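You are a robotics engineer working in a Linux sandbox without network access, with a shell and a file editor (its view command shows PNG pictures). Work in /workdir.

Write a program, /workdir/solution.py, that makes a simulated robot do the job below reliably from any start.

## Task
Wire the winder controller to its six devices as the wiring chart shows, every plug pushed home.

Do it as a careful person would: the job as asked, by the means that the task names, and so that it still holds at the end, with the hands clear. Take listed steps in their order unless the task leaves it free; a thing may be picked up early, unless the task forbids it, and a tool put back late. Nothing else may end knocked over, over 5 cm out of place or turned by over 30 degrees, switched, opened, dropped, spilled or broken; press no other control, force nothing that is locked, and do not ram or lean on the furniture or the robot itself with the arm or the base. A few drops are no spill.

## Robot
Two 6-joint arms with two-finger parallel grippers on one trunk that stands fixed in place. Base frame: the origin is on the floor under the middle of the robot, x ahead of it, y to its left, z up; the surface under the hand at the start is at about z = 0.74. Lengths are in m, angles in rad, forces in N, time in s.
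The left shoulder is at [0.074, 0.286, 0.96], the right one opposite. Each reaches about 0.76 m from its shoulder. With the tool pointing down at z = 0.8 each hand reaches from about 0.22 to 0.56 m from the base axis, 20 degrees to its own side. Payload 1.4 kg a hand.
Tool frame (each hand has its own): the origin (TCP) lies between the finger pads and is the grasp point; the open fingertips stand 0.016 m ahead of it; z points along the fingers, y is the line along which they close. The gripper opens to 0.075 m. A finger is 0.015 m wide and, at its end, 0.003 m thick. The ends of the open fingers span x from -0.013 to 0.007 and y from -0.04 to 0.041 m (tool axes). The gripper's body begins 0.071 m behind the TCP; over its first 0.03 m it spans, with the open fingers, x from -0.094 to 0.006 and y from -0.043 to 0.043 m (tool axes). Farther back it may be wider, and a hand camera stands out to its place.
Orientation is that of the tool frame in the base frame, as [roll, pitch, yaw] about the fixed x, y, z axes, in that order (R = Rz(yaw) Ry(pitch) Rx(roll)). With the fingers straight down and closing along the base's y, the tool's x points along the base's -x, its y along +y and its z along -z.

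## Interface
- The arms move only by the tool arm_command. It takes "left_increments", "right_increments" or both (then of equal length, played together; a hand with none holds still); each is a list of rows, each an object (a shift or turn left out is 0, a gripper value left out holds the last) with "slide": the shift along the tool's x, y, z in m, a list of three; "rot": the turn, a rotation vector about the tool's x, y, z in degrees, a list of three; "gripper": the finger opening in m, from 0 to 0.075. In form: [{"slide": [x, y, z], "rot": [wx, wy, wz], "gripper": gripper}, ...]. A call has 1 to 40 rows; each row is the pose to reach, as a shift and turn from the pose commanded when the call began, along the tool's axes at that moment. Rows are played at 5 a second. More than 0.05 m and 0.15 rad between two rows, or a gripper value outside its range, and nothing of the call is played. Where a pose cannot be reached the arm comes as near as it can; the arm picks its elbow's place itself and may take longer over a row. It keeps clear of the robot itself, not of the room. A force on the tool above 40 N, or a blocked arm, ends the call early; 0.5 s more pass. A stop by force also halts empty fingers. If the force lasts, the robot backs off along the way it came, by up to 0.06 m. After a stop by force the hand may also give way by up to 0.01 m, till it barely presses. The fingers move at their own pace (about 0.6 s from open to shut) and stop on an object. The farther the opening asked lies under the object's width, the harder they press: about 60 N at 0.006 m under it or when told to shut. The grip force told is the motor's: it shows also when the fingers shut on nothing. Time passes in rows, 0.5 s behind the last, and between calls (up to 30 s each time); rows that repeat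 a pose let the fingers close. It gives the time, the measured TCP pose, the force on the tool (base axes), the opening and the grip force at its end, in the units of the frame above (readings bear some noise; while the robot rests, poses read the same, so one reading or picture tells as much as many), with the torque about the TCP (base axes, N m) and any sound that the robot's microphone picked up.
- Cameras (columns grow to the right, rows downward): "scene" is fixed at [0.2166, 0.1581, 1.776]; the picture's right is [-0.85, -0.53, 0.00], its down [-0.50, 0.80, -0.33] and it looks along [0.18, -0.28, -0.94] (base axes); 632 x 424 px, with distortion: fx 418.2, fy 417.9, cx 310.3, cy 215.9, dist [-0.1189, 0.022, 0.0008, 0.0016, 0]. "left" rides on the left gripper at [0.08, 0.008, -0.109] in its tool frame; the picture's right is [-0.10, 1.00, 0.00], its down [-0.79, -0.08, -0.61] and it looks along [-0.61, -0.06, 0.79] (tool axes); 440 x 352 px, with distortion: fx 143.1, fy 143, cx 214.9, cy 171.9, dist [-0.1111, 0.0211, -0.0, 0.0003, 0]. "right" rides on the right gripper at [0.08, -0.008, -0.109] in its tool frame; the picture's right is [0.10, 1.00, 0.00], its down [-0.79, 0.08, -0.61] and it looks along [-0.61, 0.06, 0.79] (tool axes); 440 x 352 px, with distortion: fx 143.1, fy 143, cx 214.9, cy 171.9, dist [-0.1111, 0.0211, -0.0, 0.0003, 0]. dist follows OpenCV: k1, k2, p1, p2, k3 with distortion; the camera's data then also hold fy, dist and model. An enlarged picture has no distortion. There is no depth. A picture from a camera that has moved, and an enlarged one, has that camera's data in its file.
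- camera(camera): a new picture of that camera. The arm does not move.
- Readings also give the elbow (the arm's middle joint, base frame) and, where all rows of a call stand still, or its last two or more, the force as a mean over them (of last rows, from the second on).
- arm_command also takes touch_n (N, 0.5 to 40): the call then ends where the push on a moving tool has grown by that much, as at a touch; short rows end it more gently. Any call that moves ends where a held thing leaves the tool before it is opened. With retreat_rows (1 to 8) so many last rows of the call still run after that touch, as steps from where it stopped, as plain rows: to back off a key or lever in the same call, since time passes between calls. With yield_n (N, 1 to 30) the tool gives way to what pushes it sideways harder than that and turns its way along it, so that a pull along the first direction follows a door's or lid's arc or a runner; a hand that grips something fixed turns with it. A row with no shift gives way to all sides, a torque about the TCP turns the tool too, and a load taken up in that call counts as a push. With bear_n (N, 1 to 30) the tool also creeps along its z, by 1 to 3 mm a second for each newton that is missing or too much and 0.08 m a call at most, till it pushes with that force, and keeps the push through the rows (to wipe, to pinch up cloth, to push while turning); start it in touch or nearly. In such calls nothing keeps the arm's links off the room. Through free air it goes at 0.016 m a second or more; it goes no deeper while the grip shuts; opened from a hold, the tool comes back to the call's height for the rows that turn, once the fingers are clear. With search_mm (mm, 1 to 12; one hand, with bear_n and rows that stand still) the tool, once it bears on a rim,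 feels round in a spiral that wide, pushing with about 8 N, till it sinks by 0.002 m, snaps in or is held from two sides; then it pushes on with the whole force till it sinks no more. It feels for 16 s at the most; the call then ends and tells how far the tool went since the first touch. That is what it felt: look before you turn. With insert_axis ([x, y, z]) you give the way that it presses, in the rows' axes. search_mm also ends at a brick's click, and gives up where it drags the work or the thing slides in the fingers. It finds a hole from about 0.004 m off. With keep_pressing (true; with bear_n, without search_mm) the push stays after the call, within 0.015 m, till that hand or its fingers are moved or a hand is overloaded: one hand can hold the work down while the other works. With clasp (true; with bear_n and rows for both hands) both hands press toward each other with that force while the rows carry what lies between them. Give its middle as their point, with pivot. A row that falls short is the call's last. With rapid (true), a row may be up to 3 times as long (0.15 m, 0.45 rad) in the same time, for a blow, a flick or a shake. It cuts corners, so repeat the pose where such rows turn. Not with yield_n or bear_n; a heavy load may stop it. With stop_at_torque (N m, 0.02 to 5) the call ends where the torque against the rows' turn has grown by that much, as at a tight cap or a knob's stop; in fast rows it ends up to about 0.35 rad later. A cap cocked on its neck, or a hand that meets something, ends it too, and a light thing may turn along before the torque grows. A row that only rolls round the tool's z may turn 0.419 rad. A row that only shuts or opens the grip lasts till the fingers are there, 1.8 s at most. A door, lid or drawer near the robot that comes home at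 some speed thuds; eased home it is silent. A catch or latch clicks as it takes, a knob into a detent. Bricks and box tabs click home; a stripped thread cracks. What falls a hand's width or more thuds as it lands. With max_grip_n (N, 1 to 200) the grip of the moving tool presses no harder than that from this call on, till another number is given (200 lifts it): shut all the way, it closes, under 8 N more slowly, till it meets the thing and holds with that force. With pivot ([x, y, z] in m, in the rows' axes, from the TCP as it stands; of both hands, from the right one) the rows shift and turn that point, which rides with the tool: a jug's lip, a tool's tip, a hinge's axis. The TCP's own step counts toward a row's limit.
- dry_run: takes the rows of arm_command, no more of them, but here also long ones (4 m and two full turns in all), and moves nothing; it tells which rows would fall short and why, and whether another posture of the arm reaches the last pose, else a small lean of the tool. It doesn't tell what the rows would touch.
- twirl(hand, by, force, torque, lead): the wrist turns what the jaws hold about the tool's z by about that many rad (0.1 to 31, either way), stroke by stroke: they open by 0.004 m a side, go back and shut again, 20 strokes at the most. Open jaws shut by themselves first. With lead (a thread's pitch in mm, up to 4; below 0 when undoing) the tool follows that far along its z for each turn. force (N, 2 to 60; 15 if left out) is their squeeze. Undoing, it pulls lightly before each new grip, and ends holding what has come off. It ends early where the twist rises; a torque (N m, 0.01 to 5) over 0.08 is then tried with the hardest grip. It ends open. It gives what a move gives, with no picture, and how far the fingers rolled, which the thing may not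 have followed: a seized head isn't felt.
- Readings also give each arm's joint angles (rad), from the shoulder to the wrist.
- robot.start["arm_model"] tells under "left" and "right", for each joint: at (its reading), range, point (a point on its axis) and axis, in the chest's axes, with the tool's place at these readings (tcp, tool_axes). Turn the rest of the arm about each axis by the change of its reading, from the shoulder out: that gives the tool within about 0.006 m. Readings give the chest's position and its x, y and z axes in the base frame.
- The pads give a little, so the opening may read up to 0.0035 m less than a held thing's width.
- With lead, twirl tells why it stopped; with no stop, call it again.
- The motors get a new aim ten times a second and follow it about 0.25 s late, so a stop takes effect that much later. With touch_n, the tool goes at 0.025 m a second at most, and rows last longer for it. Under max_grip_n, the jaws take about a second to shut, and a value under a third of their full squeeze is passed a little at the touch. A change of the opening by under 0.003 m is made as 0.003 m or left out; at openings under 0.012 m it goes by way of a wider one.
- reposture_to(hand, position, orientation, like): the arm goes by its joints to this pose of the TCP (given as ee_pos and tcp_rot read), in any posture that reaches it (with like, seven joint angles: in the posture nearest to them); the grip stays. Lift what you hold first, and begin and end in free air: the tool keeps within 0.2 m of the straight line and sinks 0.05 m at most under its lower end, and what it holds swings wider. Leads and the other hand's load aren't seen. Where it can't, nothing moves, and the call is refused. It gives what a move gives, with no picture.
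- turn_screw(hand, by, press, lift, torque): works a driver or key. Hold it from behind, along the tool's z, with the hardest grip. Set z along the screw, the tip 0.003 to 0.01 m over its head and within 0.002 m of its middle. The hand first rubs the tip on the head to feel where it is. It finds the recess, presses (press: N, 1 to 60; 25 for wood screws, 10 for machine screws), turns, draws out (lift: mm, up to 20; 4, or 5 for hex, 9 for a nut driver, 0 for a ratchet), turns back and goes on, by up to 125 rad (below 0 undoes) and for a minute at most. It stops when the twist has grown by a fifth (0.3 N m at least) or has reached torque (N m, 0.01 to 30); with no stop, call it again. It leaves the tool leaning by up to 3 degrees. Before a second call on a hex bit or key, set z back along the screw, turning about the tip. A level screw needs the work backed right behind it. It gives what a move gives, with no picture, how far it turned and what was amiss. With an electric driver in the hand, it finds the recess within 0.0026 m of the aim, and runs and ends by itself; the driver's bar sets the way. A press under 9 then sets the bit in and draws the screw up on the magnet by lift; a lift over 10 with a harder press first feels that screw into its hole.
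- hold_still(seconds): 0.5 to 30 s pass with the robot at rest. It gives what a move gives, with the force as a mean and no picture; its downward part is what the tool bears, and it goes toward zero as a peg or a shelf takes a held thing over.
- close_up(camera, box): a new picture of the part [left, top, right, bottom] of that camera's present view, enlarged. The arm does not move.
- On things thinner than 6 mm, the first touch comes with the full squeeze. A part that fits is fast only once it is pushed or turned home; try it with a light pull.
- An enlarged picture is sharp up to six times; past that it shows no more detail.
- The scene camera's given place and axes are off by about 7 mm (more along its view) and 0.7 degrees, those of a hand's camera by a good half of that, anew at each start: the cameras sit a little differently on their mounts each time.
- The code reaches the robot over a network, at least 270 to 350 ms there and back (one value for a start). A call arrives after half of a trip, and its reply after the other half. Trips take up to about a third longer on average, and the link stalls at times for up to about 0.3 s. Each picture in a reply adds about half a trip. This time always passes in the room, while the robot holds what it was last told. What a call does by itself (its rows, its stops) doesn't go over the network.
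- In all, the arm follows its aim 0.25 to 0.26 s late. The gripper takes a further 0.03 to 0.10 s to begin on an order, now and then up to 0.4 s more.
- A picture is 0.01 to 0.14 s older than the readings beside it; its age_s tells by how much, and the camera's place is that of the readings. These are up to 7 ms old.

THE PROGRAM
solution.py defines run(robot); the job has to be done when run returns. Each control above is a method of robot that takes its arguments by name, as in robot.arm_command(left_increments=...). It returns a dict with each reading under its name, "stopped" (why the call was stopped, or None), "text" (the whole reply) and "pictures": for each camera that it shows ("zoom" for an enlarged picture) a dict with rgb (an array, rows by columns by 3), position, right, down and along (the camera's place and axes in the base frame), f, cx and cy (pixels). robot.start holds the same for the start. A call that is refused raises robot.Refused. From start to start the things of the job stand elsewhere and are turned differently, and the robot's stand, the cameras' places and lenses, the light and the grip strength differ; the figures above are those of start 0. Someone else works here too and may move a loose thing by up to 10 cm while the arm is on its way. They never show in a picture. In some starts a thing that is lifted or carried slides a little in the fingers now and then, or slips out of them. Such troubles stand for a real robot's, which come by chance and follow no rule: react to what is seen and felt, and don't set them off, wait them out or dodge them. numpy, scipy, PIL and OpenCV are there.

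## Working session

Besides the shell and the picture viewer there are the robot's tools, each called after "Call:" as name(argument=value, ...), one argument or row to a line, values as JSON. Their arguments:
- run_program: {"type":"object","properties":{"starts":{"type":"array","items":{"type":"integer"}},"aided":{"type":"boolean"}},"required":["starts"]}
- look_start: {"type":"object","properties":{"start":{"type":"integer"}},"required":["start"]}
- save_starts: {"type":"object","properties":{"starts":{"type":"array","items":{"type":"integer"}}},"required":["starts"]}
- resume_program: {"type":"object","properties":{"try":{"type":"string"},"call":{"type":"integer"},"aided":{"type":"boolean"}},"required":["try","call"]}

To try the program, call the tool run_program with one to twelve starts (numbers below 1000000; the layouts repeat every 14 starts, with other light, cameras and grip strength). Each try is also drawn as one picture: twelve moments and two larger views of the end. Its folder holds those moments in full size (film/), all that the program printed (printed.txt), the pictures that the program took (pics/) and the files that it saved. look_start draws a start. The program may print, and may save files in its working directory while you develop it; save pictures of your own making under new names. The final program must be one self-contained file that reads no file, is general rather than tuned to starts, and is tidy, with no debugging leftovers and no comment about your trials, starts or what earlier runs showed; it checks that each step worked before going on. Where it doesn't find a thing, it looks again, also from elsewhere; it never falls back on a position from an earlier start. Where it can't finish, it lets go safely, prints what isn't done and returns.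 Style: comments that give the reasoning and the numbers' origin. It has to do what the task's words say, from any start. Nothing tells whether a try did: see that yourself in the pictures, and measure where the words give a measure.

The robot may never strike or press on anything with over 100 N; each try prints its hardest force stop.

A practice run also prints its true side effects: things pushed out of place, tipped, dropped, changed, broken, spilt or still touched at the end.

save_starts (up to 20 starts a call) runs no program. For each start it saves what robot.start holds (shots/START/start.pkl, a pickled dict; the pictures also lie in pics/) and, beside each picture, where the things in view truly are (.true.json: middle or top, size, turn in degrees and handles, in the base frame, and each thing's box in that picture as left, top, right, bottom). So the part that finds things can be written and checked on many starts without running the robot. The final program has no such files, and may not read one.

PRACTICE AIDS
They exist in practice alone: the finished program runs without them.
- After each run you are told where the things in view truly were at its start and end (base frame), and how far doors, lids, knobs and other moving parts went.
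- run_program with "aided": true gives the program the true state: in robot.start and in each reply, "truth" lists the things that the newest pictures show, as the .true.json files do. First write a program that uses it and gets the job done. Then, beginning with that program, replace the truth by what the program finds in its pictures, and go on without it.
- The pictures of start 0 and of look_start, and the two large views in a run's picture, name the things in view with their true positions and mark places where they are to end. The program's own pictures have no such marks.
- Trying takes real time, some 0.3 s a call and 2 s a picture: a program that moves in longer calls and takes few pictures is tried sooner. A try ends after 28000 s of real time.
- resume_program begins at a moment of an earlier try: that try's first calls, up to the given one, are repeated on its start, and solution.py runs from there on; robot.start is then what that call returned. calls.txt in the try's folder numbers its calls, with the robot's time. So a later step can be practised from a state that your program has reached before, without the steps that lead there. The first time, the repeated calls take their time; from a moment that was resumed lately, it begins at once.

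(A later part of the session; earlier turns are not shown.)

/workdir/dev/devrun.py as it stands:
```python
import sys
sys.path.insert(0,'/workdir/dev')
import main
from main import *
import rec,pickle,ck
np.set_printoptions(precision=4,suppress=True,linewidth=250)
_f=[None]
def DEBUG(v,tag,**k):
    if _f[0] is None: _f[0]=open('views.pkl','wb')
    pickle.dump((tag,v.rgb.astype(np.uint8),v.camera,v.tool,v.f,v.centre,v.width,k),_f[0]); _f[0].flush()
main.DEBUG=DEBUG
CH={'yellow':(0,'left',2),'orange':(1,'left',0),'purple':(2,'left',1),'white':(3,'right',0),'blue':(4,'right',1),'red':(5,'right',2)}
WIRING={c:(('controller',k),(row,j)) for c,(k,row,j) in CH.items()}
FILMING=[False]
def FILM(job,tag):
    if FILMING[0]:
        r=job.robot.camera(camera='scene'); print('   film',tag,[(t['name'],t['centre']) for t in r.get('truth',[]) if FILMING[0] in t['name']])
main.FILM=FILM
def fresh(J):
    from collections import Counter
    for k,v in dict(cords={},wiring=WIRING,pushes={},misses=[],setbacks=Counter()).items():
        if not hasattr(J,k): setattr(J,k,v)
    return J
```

```bash
cd /workdir; tail -n +330 runs/020_start0/log.txt | grep -v "press\|in hand\|socket \[" | cut -c1-200; echo ==========; grep -v "press\|in hand\|socket \[" runs/020_start5/log.txt | sed 's/np.float64//g; s/array//g' | cut -c1-170
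```

```text
  lay: pose left out [ 0.302 -0.161  0.956] -0.7042223892162487
  lay: pose left out [ 0.302 -0.161  0.911] -0.5631999051487362
checkpoint s17 after call 361
    orange None
    yellow None
    purple (np.float64(14.3), 'right', ('left', 1), array([ 0.572, -0.453]))
Relaying yellow left cost 0.6 [0. 0. 0.] False [ 0.3124 -0.0399] False 0.126 landing [ 0.3023 -0.1605] [-0.5   -0.866] t 1030.1
  down [ 0.2  0.3 -0.7] short 1.5 width 2.9
  lay: pose left out [ 0.302 -0.161  0.916] -0.5773672998541384
  lay: pose left out [ 0.302 -0.161  0.871] -0.4633766790437679
checkpoint s18 after call 370
    orange (np.float64(-2.1), 'left', ('controller', 1), array([ 0.31 , -0.125]))
    yellow None
    purple (np.float64(15.7), 'right', ('left', 1), array([ 0.572, -0.453]))
Connection orange left cost -0.1 [35.  0.  0.] False ('controller', 1) [ 0.31  -0.125] -23 spot None t 1051.5
  plug [ 311.3 -120.4  748.2] moved [1.4 4.6 1. ]
  down [ 2.7  1.4 54. ] short 47.7 width 24.7
TROUBLE the fingers were held up
checkpoint s19 after call 379
    orange (np.float64(19.9), 'left', ('controller', 1), array([ 0.313, -0.129]))
    yellow None
    purple (np.float64(15.9), 'right', ('left', 1), array([ 0.572, -0.453]))
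Relaying yellow left cost 2.5 [10.  0.  0.] False [ 0.3426 -0.115 ] False 0.10599999999999998 landing [ 0.3779 -0.0811] [-0.5   -0.866] t 1064.0
  down [ 9.  -3.6  6.2] short 1.6 width 0.0
TROUBLE the fingers shut on the wrong thing
checkpoint s20 after call 389
    orange (np.float64(19.9), 'left', ('controller', 1), array([ 0.313, -0.128]))
    yellow None
    purple (np.float64(15.6), 'right', ('left', 1), array([ 0.572, -0.453]))
Relaying yellow left cost 4.7 [0. 0. 0.] False [ 0.3429 -0.0957] False 0.126 landing [ 0.3779 -0.0811] [-0.5   -0.866] t 1082.6
  down [ 0.9  1.4 -1.8] short 1.0 width 2.5
  lay: pose left out [ 0.342 -0.081  0.916] -0.3268066434599841
  lay: pose left out [ 0.378 -0.081  0.916] -0.3388736556133969
  lay: pose left out [ 0.378 -0.081  0.871] -0.025579906364004867
checkpoint s21 after call 398
    orange (np.float64(22.8), 'left', ('controller', 1), array([ 0.312, -0.121]))
    yellow (np.float64(0.5), 'left', ('left', 2), array([ 0.404, -0.07 ]))
    purple (np.float64(13.9), 'right', ('left', 1), array([ 0.572, -0.453]))
Connection yellow left cost 10.5 [22.  0. 24.] False ('left', 2) [ 0.404 -0.07 ] -172 spot None t 1104.5
  plug [403.9 -67.  750.9] moved [-0.5  2.6  1.3]
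  down [ 0.4 -0.1 -0.8] short -1.0 width 15.1
checkpoint s22 after call 412
    orange (np.float64(19.9), 'left', ('controller', 1), array([ 0.312, -0.121]))
    purple (np.float64(13.9), 'right', ('left', 1), array([ 0.572, -0.453]))
Connection purple right cost 15.9 [35. -8.  0.] False ('left', 1) [ 0.572 -0.453] -74 spot [ 0.3021 -0.1805  0.7483] t 977.5
  plug [ 570.8 -456.5  750.8] moved [-1.2 -3.6  4. ]
  down [ 3.3 -1.3 13. ] short 8.7 width 24.7
TROUBLE the fingers were held up
checkpoint s23 after call 422
seated 9 {('right', 2): 'red', ('right', 0): 'white', ('controller', 3): 'white', ('right', 1): 'blue', ('controller', 4): 'blue', ('controller', 5): 'red', ('left', 0): 'orange', ('controller', 0): '
==========
survey: misfit 0.64 {'controller': [0.525, -0.059, -0.013, -0.005], 'right': [0.375, -0.401, -1.587, -0.001], 'left': [0.384, 0.284, 1.574, 0.002]}
checkpoint survey after call 28
    red ((2.6), 'right', ('right', 2), ([0.256, 0.133]))
    orange ((4.3), 'left', ('left', 0), ([ 0.296, -0.224]))
    yellow ((4.4), 'left', ('left', 2), ([0.346, 0.209]))
    blue ((5.4), 'right', ('right', 1), ([ 0.445, -0.268]))
    purple ((6.7), 'left', ('left', 1), ([0.438, 0.109]))
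    white ((3.5), 'right', ('right', 0), ([0.415, 0.215]))
Connection red right cost 2.6 [29.  0.  0.] False ('right', 2) [0.256 0.133] 88 spot [0.2618 0.0646 0.7483] t 26.3
  plug [249.1 144.5 748.1] moved [-6.9 11.6  0.6]
  down [ 0.3 -1.2 -0.1] short -0.8 width 15.1
checkpoint s0 after call 43
    red ((-3.5), 'right', ('controller', 5), ([ 0.283, -0.016]))
    orange ((5.5), 'right', ('left', 0), ([0.278, 0.25 ]))
    yellow ((6.3), 'left', ('left', 2), ([0.345, 0.218]))
    blue ((5.4), 'right', ('right', 1), ([ 0.444, -0.266]))
    purple ((8.4), 'left', ('left', 1), ([0.437, 0.116]))
    white ((3.7), 'right', ('right', 0), ([0.414, 0.224]))
Connection red right cost -3.5 [35.  0.  0.] False ('controller', 5) [ 0.283 -0.016] 7 spot None t 98.9
  plug [281.1 -15.8 751. ] moved [-2.1 -0.1  2.4]
  down [ 22.5 -11.   56.6] short 50.3 width 25.0
TROUBLE the fingers were held up
checkpoint s1 after call 52
    red ((18.7), 'right', ('controller', 5), ([ 0.284, -0.016]))
    orange ((5.6), 'right', ('left', 0), ([0.278, 0.249]))
    yellow ((5.8), 'left', ('left', 2), ([ 0.347, -0.25 ]))
    blue ((3.8), 'right', ('right', 1), ([ 0.449, -0.265]))
    purple ((8.6), 'left', ('left', 1), ([0.438, 0.116]))
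    white ((2.5), 'right', ('right', 0), ([0.414, 0.222]))
Connection white right cost 2.5 [35. -8.  0.] False ('right', 0) [0.414 0.222] 87 spot [0.3065 0.0441 0.7483] t 111.0
  plug [413.9 220.8 749.1] moved [-0.4 -1.5  0.6]
  down [ -58.  -143.4  264.1] short 259.8 width 24.6
TROUBLE the fingers were held up
checkpoint s2 after call 61
    red ((21.8), 'right', ('controller', 5), ([ 0.279, -0.024]))
    orange ((5.5), 'right', ('left', 0), ([0.277, 0.251]))
    yellow ((5.7), 'left', ('left', 2), ([0.345, 0.219]))
    blue ((8.1), 'right', ('controller', 4), ([ 0.443, -0.267]))
    purple ((7.8), 'left', ('left', 1), ([0.436, 0.118]))
    white ((3.1), 'right', ('right', 0), ([ 0.388, -0.25 ]))
Connection white right cost 5.1 [29.  0. 12.] False ('right', 0) [ 0.388 -0.25 ] -91 spot [0.3065 0.0441 0.7483] t 121.6
  plug [ 388.4 -248.7  747.5] moved [ 0.4  1.1 -0.6]
  down [-7.5 -9.7 -0.2] short 0.7 width 15.7
TROUBLE the white plug cannot be pushed home as it is held
checkpoint s3 after call 79
    red ((18.2), 'right', ('controller', 5), ([ 0.283, -0.016]))
    orange ((6.1), 'right', ('left', 0), ([0.278, 0.25 ]))
    yellow ((5.6), 'left', ('left', 2), ([0.345, 0.218]))
    blue ((8.0), 'right', ('right', 1), ([0.518, 0.202]))
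    purple ((7.5), 'left', ('left', 1), ([0.439, 0.116]))
    white ((1.9), 'right', ('right', 0), ([0.302, 0.124]))
Connection yellow left cost 5.6 [ 29.   0. -12.] False ('left', 2) [0.345 0.218] 89 spot [ 0.2597 -0.0953  0.7483] t 58.5
  plug [341.5 217.6 750. ] moved [-3.6 -0.1  2.3]
  down [-0.1  0.2 -0.4] short -1.8 width 15.2
checkpoint s4 after call 94
    red ((34.2), 'right', ('controller', 5), ([ 0.282, -0.026]))
    orange ((4.7), 'left', ('left', 0), ([ 0.295, -0.224]))
    yellow ((-4.1), 'left', ('controller', 0), ([ 0.281, -0.159]))
    blue ((13.6), 'right', ('right', 1), ([ 0.442, -0.268]))
    purple ((9.6), 'right', ('left', 1), ([ 0.498, -0.348]))
    white ((7.9), 'right', ('right', 0), ([0.294, 0.123]))
Connection yellow left cost -4.1 [35.  0.  0.] False ('controller', 0) [ 0.281 -0.159] -118 spot None t 220.7
  plug [ 277.8 -153.9  746.4] moved [-3.1  4.9 -0. ]
  down [0.6 0.1 3.6] short 0.4 width 15.1
TROUBLE the yellow plug cannot be pushed home as it is held
checkpoint s5 after call 115
    red ((33.6), 'right', ('controller', 5), ([ 0.287, -0.025]))
    orange ((4.7), 'left', ('left', 0), ([ 0.295, -0.224]))
    yellow ((-4.0), 'left', ('controller', 0), ([ 0.286, -0.148]))
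    blue ((13.2), 'right', ('right', 1), ([ 0.44 , -0.267]))
    purple ((9.6), 'right', ('left', 1), ([ 0.497, -0.348]))
    white ((8.9), 'right', ('controller', 3), ([0.294, 0.123]))
Connection yellow left cost -2.0 [35.  0.  0.] False ('controller', 0) [ 0.286 -0.148] -101 spot None t 283.6
  plug [ 283.6 -143.1  747. ] moved [-2.7  5.1 -0.3]
  down [ 0.4 -1.3  3.6] short -0.5 width 15.0
checkpoint s6 after call 137
    red ((19.2), 'right', ('controller', 5), ([ 0.282, -0.027]))
    orange ((4.7), 'left', ('left', 0), ([ 0.296, -0.226]))
    blue ((11.1), 'right', ('right', 1), ([0.516, 0.194]))
    purple ((9.6), 'right', ('left', 1), ([ 0.498, -0.347]))
    white ((7.8), 'right', ('right', 0), ([0.295, 0.123]))
Connection orange left cost 4.7 [29.  0.  0.] False ('left', 0) [ 0.296 -0.226] -89 spot [ 0.4242 -0.1375  0.7483] t 346.1
  plug [ 293.9 -221.4  744.4] moved [-2.2  4.5 -1.9]
  down [ 1.8 -3.7  0.6] short 0.7 width 15.1
checkpoint s7 after call 151
    red ((-3.8), 'right', ('controller', 5), ([0.245, 0.032]))
    orange ((5.1), 'left', ('controller', 1), ([ 0.362, -0.088]))
    blue ((12.8), 'right', ('right', 1), ([ 0.442, -0.268]))
    purple ((9.6), 'right', ('left', 1), ([ 0.498, -0.348]))
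    white ((8.1), 'right', ('right', 0), ([0.295, 0.123]))
Connection red right cost -1.8 [35.  0.  0.] False ('controller', 5) [0.245 0.032] 59 spot None t 179.7
  plug [239.   41.9 747.4] moved [-6.   9.4  0. ]
  down [ 36.8 -37.4  50.7] short 44.4 width 25.0
TROUBLE the fingers were held up
checkpoint s8 after call 161
    red ((17.2), 'right', ('controller', 5), ([0.239, 0.042]))
    orange ((-1.9), 'right', ('controller', 1), ([ 0.367, -0.082]))
    blue ((10.2), 'right', ('right', 1), ([ 0.445, -0.265]))
    purple ((8.9), 'right', ('left', 1), ([ 0.504, -0.349]))
    white ((2.6), 'right', ('right', 0), ([0.293, 0.129]))
Connection orange right cost -1.9 [35.  0.  0.] False ('controller', 1) [ 0.367 -0.082] 0 spot None t 405.2
  plug [364.9 -78.4 748.5] moved [-1.7  3.5  0.6]
  down [ 24.1 124.6 259.1] short 252.8 width 25.0
TROUBLE the fingers were held up
checkpoint s9 after call 170
    red ((17.2), 'right', ('controller', 5), ([0.241, 0.041]))
    orange ((20.1), 'right', ('controller', 1), ([ 0.362, -0.087]))
    blue ((10.5), 'right', ('right', 1), ([0.517, 0.203]))
    purple ((8.7), 'right', ('left', 1), ([ 0.504, -0.349]))
    white ((2.8), 'right', ('right', 0), ([0.292, 0.131]))
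Connection white right cost 6.8 [35.  0.  0.] False ('right', 0) [0.292 0.131] 107 spot [ 0.2607 -0.0153  0.7483] t 416.4
  plug [288.2 133.2 748.5] moved [-3.7  1.8 -0.6]
  down [-6.8 -5.  -1.2] short -5.5 width 15.2
checkpoint s10 after call 190
    red ((17.2), 'right', ('controller', 5), ([0.241, 0.042]))
    orange ((34.1), 'right', ('controller', 1), ([ 0.365, -0.079]))
    blue ((14.1), 'right', ('right', 1), ([0.517, 0.204]))
    purple ((14.5), 'right', ('left', 1), ([ 0.497, -0.348]))
    white ((5.8), 'right', ('controller', 3), ([0.29 , 0.014]))
Connection white right cost 9.8 [35.  0.  0.] False ('controller', 3) [0.29  0.014] 80 spot None t 475.9
  plug [287.5  13.9 748.6] moved [-2.2  0.2 -0.4]
  down [ 0.4 -0.2 -1.8] short -1.8 width 15.0
checkpoint s11 after call 204
    red ((17.2), 'right', ('controller', 5), ([0.241, 0.041]))
    orange None
    blue ((10.8), 'right', ('right', 1), ([0.516, 0.203]))
    purple ((12.1), 'right', ('left', 1), ([ 0.499, -0.349]))
Relaying orange left cost -1.7 [0. 0. 0.] False [ 0.245  -0.0505] False 0.126 landing [ 0.2897 -0.0957] [-0. -1.] t 392.6
  down [-0.7  2.3 -4.3] short -2.7 width 2.3
  lay: pose left out [ 0.239 -0.038  0.916] 0.19749019346126295
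  lay: pose left out [ 0.29  -0.096  0.916] -0.11226069399201033
  lay: pose left out [ 0.29  -0.096  0.871] 0.10810360386124018
checkpoint s12 after call 214
    red None
    orange None
    blue ((12.5), 'right', ('right', 1), ([0.518, 0.197]))
    purple ((10.3), 'right', ('left', 1), ([ 0.499, -0.349]))
Relaying orange left cost 0.4 [0. 0. 0.] False [0.286 0.013] False 0.14599999999999996 landing [ 0.275  -0.0755] [-0. -1.] t 536.7
  down [-1.1  0.5 -2.2] short -0.2 width 2.5
  lay: pose left out [ 0.275 -0.076  0.936] -0.03215786679490473
  lay: pose left out [ 0.275 -0.076  0.891] 0.1569746229534006
checkpoint s13 after call 223
    red ((18.2), 'right', ('controller', 5), ([0.242, 0.024]))
    orange ((-3.9), 'left', ('controller', 1), ([ 0.37 , -0.049]))
    blue ((12.7), 'right', ('right', 1), ([0.516, 0.196]))
    purple ((11.3), 'right', ('left', 1), ([ 0.499, -0.349]))
Connection orange left cost 2.1 [35.  0.  0.] False ('controller', 1) [ 0.37  -0.049] 30 spot None t 557.3
  plug [372. -41. 746.] moved [ 2.   8.  -1.6]
  down [ 1.6  1.1 -0.8] short 0.4 width 15.0
checkpoint s14 after call 236
    red ((18.2), 'right', ('controller', 5), ([0.242, 0.025]))
    blue ((11.9), 'right', ('right', 1), ([0.517, 0.197]))
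    purple ((10.8), 'right', ('left', 1), ([ 0.499, -0.349]))
Connection purple right cost 10.8 [35. -8.  0.] False ('left', 1) [ 0.499 -0.349] -84 spot [ 0.4389 -0.1577  0.7483] t 516.8
  plug [ 498.1 -349.1  748.4] moved [-1.1 -0.2 -0.2]
  down [ 1.4 -1.   0.8] short 3.1 width 15.0
checkpoint s15 after call 251
    red ((21.0), 'right', ('controller', 5), ([0.239, 0.033]))
    blue ((11.4), 'right', ('right', 1), ([0.519, 0.204]))
    purple ((-3.2), 'right', ('controller', 2), ([ 0.444, -0.155]))
Connection purple right cost -3.2 [35.  8.  0.] False ('controller', 2) [ 0.444 -0.155] -39 spot None t 632.9
  plug [ 444.5 -152.8  748.7] moved [0.5 2.  1.2]
  down [ 0.2  0.4 -0.7] short -0.9 width 15.0
checkpoint s16 after call 265
    red ((17.9), 'right', ('controller', 5), ([0.239, 0.034]))
    blue ((10.0), 'right', ('right', 1), ([0.518, 0.204]))
Connection blue right cost 10.0 [ 40. -22.   0.] False ('right', 1) [0.518 0.204] 82 spot [ 0.2757 -0.0155  0.7483] t 667.3
  plug [509.4 205.6 750. ] moved [-9.   1.3  3.7]
  down [0.8 1.3 6.5] short 5.5 width 24.6
TROUBLE the fingers were held up
checkpoint s17 after call 274
    red ((17.9), 'right', ('controller', 5), ([0.239, 0.033]))
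    blue ((32.8), 'right', ('right', 1), ([0.518, 0.204]))
Connection red right cost 21.9 [35.  8.  0.] False ('controller', 5) [0.239 0.033] 51 spot None t 683.9
  plug [236.5  33.7 747.7] moved [-2.5  0.5  0.1]
  down [24.8 -8.1 52.1] short 47.8 width 24.6
TROUBLE the fingers were held up
checkpoint s18 after call 283
    red ((39.9), 'right', ('controller', 5), ([0.236, 0.034]))
    blue ((32.4), 'right', ('right', 1), ([0.517, 0.204]))
Connection blue right cost 34.4 [ 40. -22.   0.] False ('right', 1) [0.517 0.204] 82 spot [ 0.2757 -0.0155  0.7483] t 696.0
  plug [513.1 204.4 747.7] moved [-3.9  0.8  1. ]
  down [-166.8 -106.7  281.7] short 280.7 width 25.0
TROUBLE the fingers were held up
checkpoint s19 after call 292
    red ((39.9), 'right', ('controller', 5), ([0.238, 0.034]))
    blue None
Relaying blue right cost 0.3 [10.  0.  0.] False [ 0.4501 -0.2088] False 0.406 landing [0.3386 0.2037] [0. 1.] t 706.0
  down [-6.8 -8.1 -1.9] short -1.4 width 6.5
TROUBLE the fingers shut on the wrong thing
checkpoint s20 after call 302
    red ((39.9), 'right', ('controller', 5), ([0.238, 0.033]))
    blue None
Relaying blue right cost 2.4 [0. 0. 0.] False [ 0.4484 -0.1842] False 0.4000000000000001 landing [0.2928 0.1442] [0. 1.] t 724.0
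  down [-2.2 -0.7 -2. ] short -1.2 width 2.9
checkpoint s21 after call 312
    red ((39.9), 'right', ('controller', 5), ([0.238, 0.033]))
    blue None
Relaying blue left cost 3.5 [0. 0. 0.] False [ 0.3057 -0.0955] False 0.246 landing [ 0.3618 -0.3167] [ 0.5   -0.866] t 594.3
  down [ 1.5  4.5 -5.1] short -3.0 width 2.3
  lay: pose left out [ 0.309 -0.078  1.036] -0.5803768271469449
  lay: pose left out [ 0.362 -0.317  1.036] -2.7315417906629555
  lay: pose left out [ 0.362 -0.317  0.991] -2.5384730144867844
  lay: pose left out [ 0.288 -0.189  0.838] -0.7054858758449105
checkpoint s22 after call 322
    red ((40.2), 'right', ('controller', 5), ([0.241, 0.026]))
    blue ((11.3), 'right', ('right', 1), ([0.282, 0.088]))
Connection blue right cost 21.3 [35.  0.  0.] False ('right', 1) [0.282 0.088] 79 spot [ 0.2757 -0.0155  0.7483] t 757.6
  plug [275.   97.9 750.2] moved [-6.6  9.9  1.3]
  down [-0.4 -0.4 -1.7] short 0.1 width 14.8
checkpoint s23 after call 337
seated 10 {('right', 2): 'red', ('left', 2): 'yellow', ('controller', 0): 'yellow', ('left', 0): 'orange', ('right', 0): 'white', ('controller', 3): 'white', ('controller
```

```bash
cd /workdir; grep -B6 "cannot be pushed" runs/020_start5/log.txt runs/020_start0/log.txt | cut -c1-200; grep -h "in hand" runs/020_start*/log.txt | awk '{print $(NF-1)}' | sort -n | uniq -c | head -20; cat dev/t30.py; grep -v REFUSED runs/022_start0/log.txt | cut -c1-150 | tail -22
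```

```text
runs/020_start5/log.txt-  press 8: lag 0.043 tip [ 4.2 -4.3 -0.4] rot [-1.   0.4  0.9] F [-12.    3.6   0.8] M [ 0.   -0.17 -0.05]  
runs/020_start5/log.txt-  in hand [-0.7  0.4  0.4] [-0.  -0.1  1.6] 0.67 0.0157
runs/020_start5/log.txt-  socket [0.  0.4 0. ] 0.71 depth -5.6
runs/020_start5/log.txt-  press 8: lag 0.042 tip [ 3.6 -0.8 -1. ] rot [-0.4 -0.3  0.8] F [-12.3   2.2  -1.3] M [ 0.03 -0.12 -0.03]  
runs/020_start5/log.txt-  in hand [10.7 -0.1 -7.4] [ 0.1 10.6  1. ] 0.71 0.0157
runs/020_start5/log.txt-  socket [ 0.  -1.2  0. ] 0.36 depth 5.4
runs/020_start5/log.txt:TROUBLE the white plug cannot be pushed home as it is held
--
runs/020_start5/log.txt-  socket [ 0.  -0.2  0.4] 0.99 depth 2.5
runs/020_start5/log.txt-  press 8: lag 0.048 tip [5.9 0.4 3.7] rot [0.5 0.1 0.4] F [-16.    2.6   1.2] M [-0.04 -0.19  0.12]  
runs/020_start5/log.txt-  press 21: lag 0.141 tip [5.9 1.1 3.5] rot [ 1.3  1.3 -0.1] F [-2.1  1.4 -1.6] M [0.11 0.08 0.  ]  stopped in row 12 (left hand): the arm was blocked; the comm
runs/020_start5/log.txt-  press -4: lag 0.031 tip [ 3.5 -0.4  2.5] rot [0.7 0.5 0.1] F [ 1.5 -1.8  2.5] M [ 0.14 -0.11  0.01]  
runs/020_start5/log.txt-  in hand [-0.5  0.  -1. ] [ 0.  -0.3  0.1] 0.80 0.0148
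runs/020_start5/log.txt-  socket [-0.  -0.2 -1. ] 0.99 depth 2.5
runs/020_start5/log.txt:TROUBLE the yellow plug cannot be pushed home as it is held
--
runs/020_start0/log.txt-    purple (np.float64(15.6), 'right', ('left', 1), array([ 0.572, -0.453]))
runs/020_start0/log.txt-Connection yellow left cost 2.1 [29.  0.  0.] False ('left', 2) [ 0.34  -0.176] -73 spot None t 60.1
runs/020_start0/log.txt-  plug [ 338.9 -178.2  750.1] moved [-1.4 -1.7  0.1]
runs/020_start0/log.txt-  down [ 3.2  1.8 -3.3] short -0.4 width 14.9
runs/020_start0/log.txt-  in hand [ 1.4 -0.6  2. ] [ 0.   4.7 -0.8] 0.85 0.0149
runs/020_start0/log.txt-  socket [0.  1.4 2.8] 0.72 depth -5.4
runs/020_start0/log.txt:TROUBLE the yellow plug cannot be pushed home as it is held
      1 0.46
      1 0.67
      1 0.71
      1 0.74
      1 0.75
      1 0.76
      1 0.77
      2 0.78
      2 0.79
      4 0.80
      4 0.81
      1 0.82
      4 0.83
      1 0.84
      2 0.85
      4 0.86
      2 0.87
      3 0.88
      2 0.89
      4 0.90
from devrun import *
import time,showv
J=fresh(ck.load('/workdir/runs/015_start0/survey.ck',None))
# straight cords between the plugs, to try the planner without pictures
J.cords={c:np.linspace(P[0][:3,3],P[1][:3,3],100)*[1,1,0]+[0,0,BENCH_Z+CORD_RADIUS] for c,P in J.lying.items()}; J.crossings=np.zeros((0,3))
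for k in range(2):
    t=time.time(); W=J.connections(); print('cpu',time.time()-t)
for c,w in W.items(): print(c,w and (round(w.cost,1),w.arm.side,w.name,w.plug[:2,3],np.degrees([w.grasp.tilt,w.grasp.roll,w.grasp.swing]),w.spot))
for k,v in J.pushes.items(): print(k,round(v.min(),1),round(np.degrees(GRASPS[v.argmin()].tilt)))
for c in ('blue','yellow'):
    t=time.time(); r=J.relaying(c); print(time.time()-t,r.cost,r.arm.side,r.hold[:2,3],r.at_plug,r.length,r.landing[:2,3],r.landing[:2,0],r.end[:2,3])
right 35 45 -0.3 0.75 0 x0 0.42 x1 0.22 (row 17: the arm would meet the robot's body; short by 0.013 m and 0.0 rad; no clear posture reaches the last 
right 35 90 -0.3 0.75 0 x0 0.42 x1 0.2 (row 21: the arm would meet the robot's body; short by 0.007 m and 0.0 rad; no clear posture reaches the last 
right 35 -45 -0.2 0.75 0 x0 0.42 x1 0.16 (row 15: the arm would meet the robot's body; short by 0.006 m and 0.0 rad; no clear posture reaches the last
right 35 0 -0.2 0.75 0 x0 0.42 x1 0.21 (row 12: the arm would meet the robot's body; short by 0.008 m and 0.0 rad; no clear posture reaches the last 
right 35 45 -0.2 0.75 0 x0 0.42 x1 0.24 (row 17: the arm would meet the robot's body; short by 0.013 m and 0.0 rad; no clear posture reaches the last 
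right 35 90 -0.2 0.75 0 x0 0.42 x1 0.18 (row 21: the arm would meet the robot's body; short by 0.007 m and 0.0 rad; no clear posture reaches the last 
right 35 -45 0.05 0.75 0 x0 0.42 x1 0.26 (row 15: the arm would meet the robot's body; short by 0.007 m and 0.0 rad; no clear posture reaches the last
right 35 0 0.05 0.75 0 x0 0.42 x1 0.04 (row 12: the arm would meet the robot's body; short by 0.008 m and 0.0 rad; no clear posture reaches the last 
right 35 45 0.05 0.75 0 x0 0.42 x1 0.04 (row 17: the arm would meet the robot's body; short by 0.013 m and 0.0 rad; no clear posture reaches the last 
right 35 90 0.05 0.75 0 x0 0.42 x1 0.04 (row 21: the arm would meet the robot's body; short by 0.007 m and 0.0 rad; no clear posture reaches the last 
right 35 0 0.15 0.75 0 x0 0.42 x1 0.04 (row 12: the arm would meet the robot's body; short by 0.007 m and 0.0 rad; no clear posture reaches the last 
right 35 45 0.15 0.75 0 x0 0.42 x1 0.04 (row 17: the arm would meet the robot's body; short by 0.012 m and 0.0 rad; no clear posture reaches the last 
right 35 90 0.15 0.75 0 x0 0.42 x1 0.04 (row 21: the arm would meet the robot's body; short by 0.007 m and 0.0 rad; no clear posture reaches the last 
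right 5 -90 -0.3 0.75 0 x0 0.42 x1 0.16 (row 21: the arm would meet the robot's body; short by 0.007 m and 0.0 rad; no clear posture reaches the last 
right 5 90 -0.3 0.75 0 x0 0.42 x1 0.16 (row 21: the arm would meet the robot's body; short by 0.007 m and 0.0 rad; no clear posture reaches the last 
right 5 90 -0.05 0.75 0 x0 0.42 x1 0.04 (row 21: the arm would meet the robot's body; short by 0.007 m and 0.0 rad; no clear posture reaches the last 
right 5 135 -0.05 0.75 0 x0 0.42 x1 0.04 (row 17: the arm would meet the robot's body; short by 0.01 m and 0.0 rad; no clear posture reaches the last 
right 10 0 -0.05 0.95 0 x0 0.42 x1 0.04 every row is in reach
right 40 0 -0.05 0.95 0 x0 0.42 x1 0.04 (row 34: the arm would meet the robot's body; short by 0.004 m and 0.0 rad; no clear posture reaches the last 
right 10 0 -0.05 1.05 0 x0 0.27 x1 0.18 every row is in reach
right 40 0 -0.05 1.05 0 x0 0.42 x1 0.14 every row is in reach
right 40 0 -0.05 1.15 0 x0 0.38 x1 0.31 every row is in reach
```

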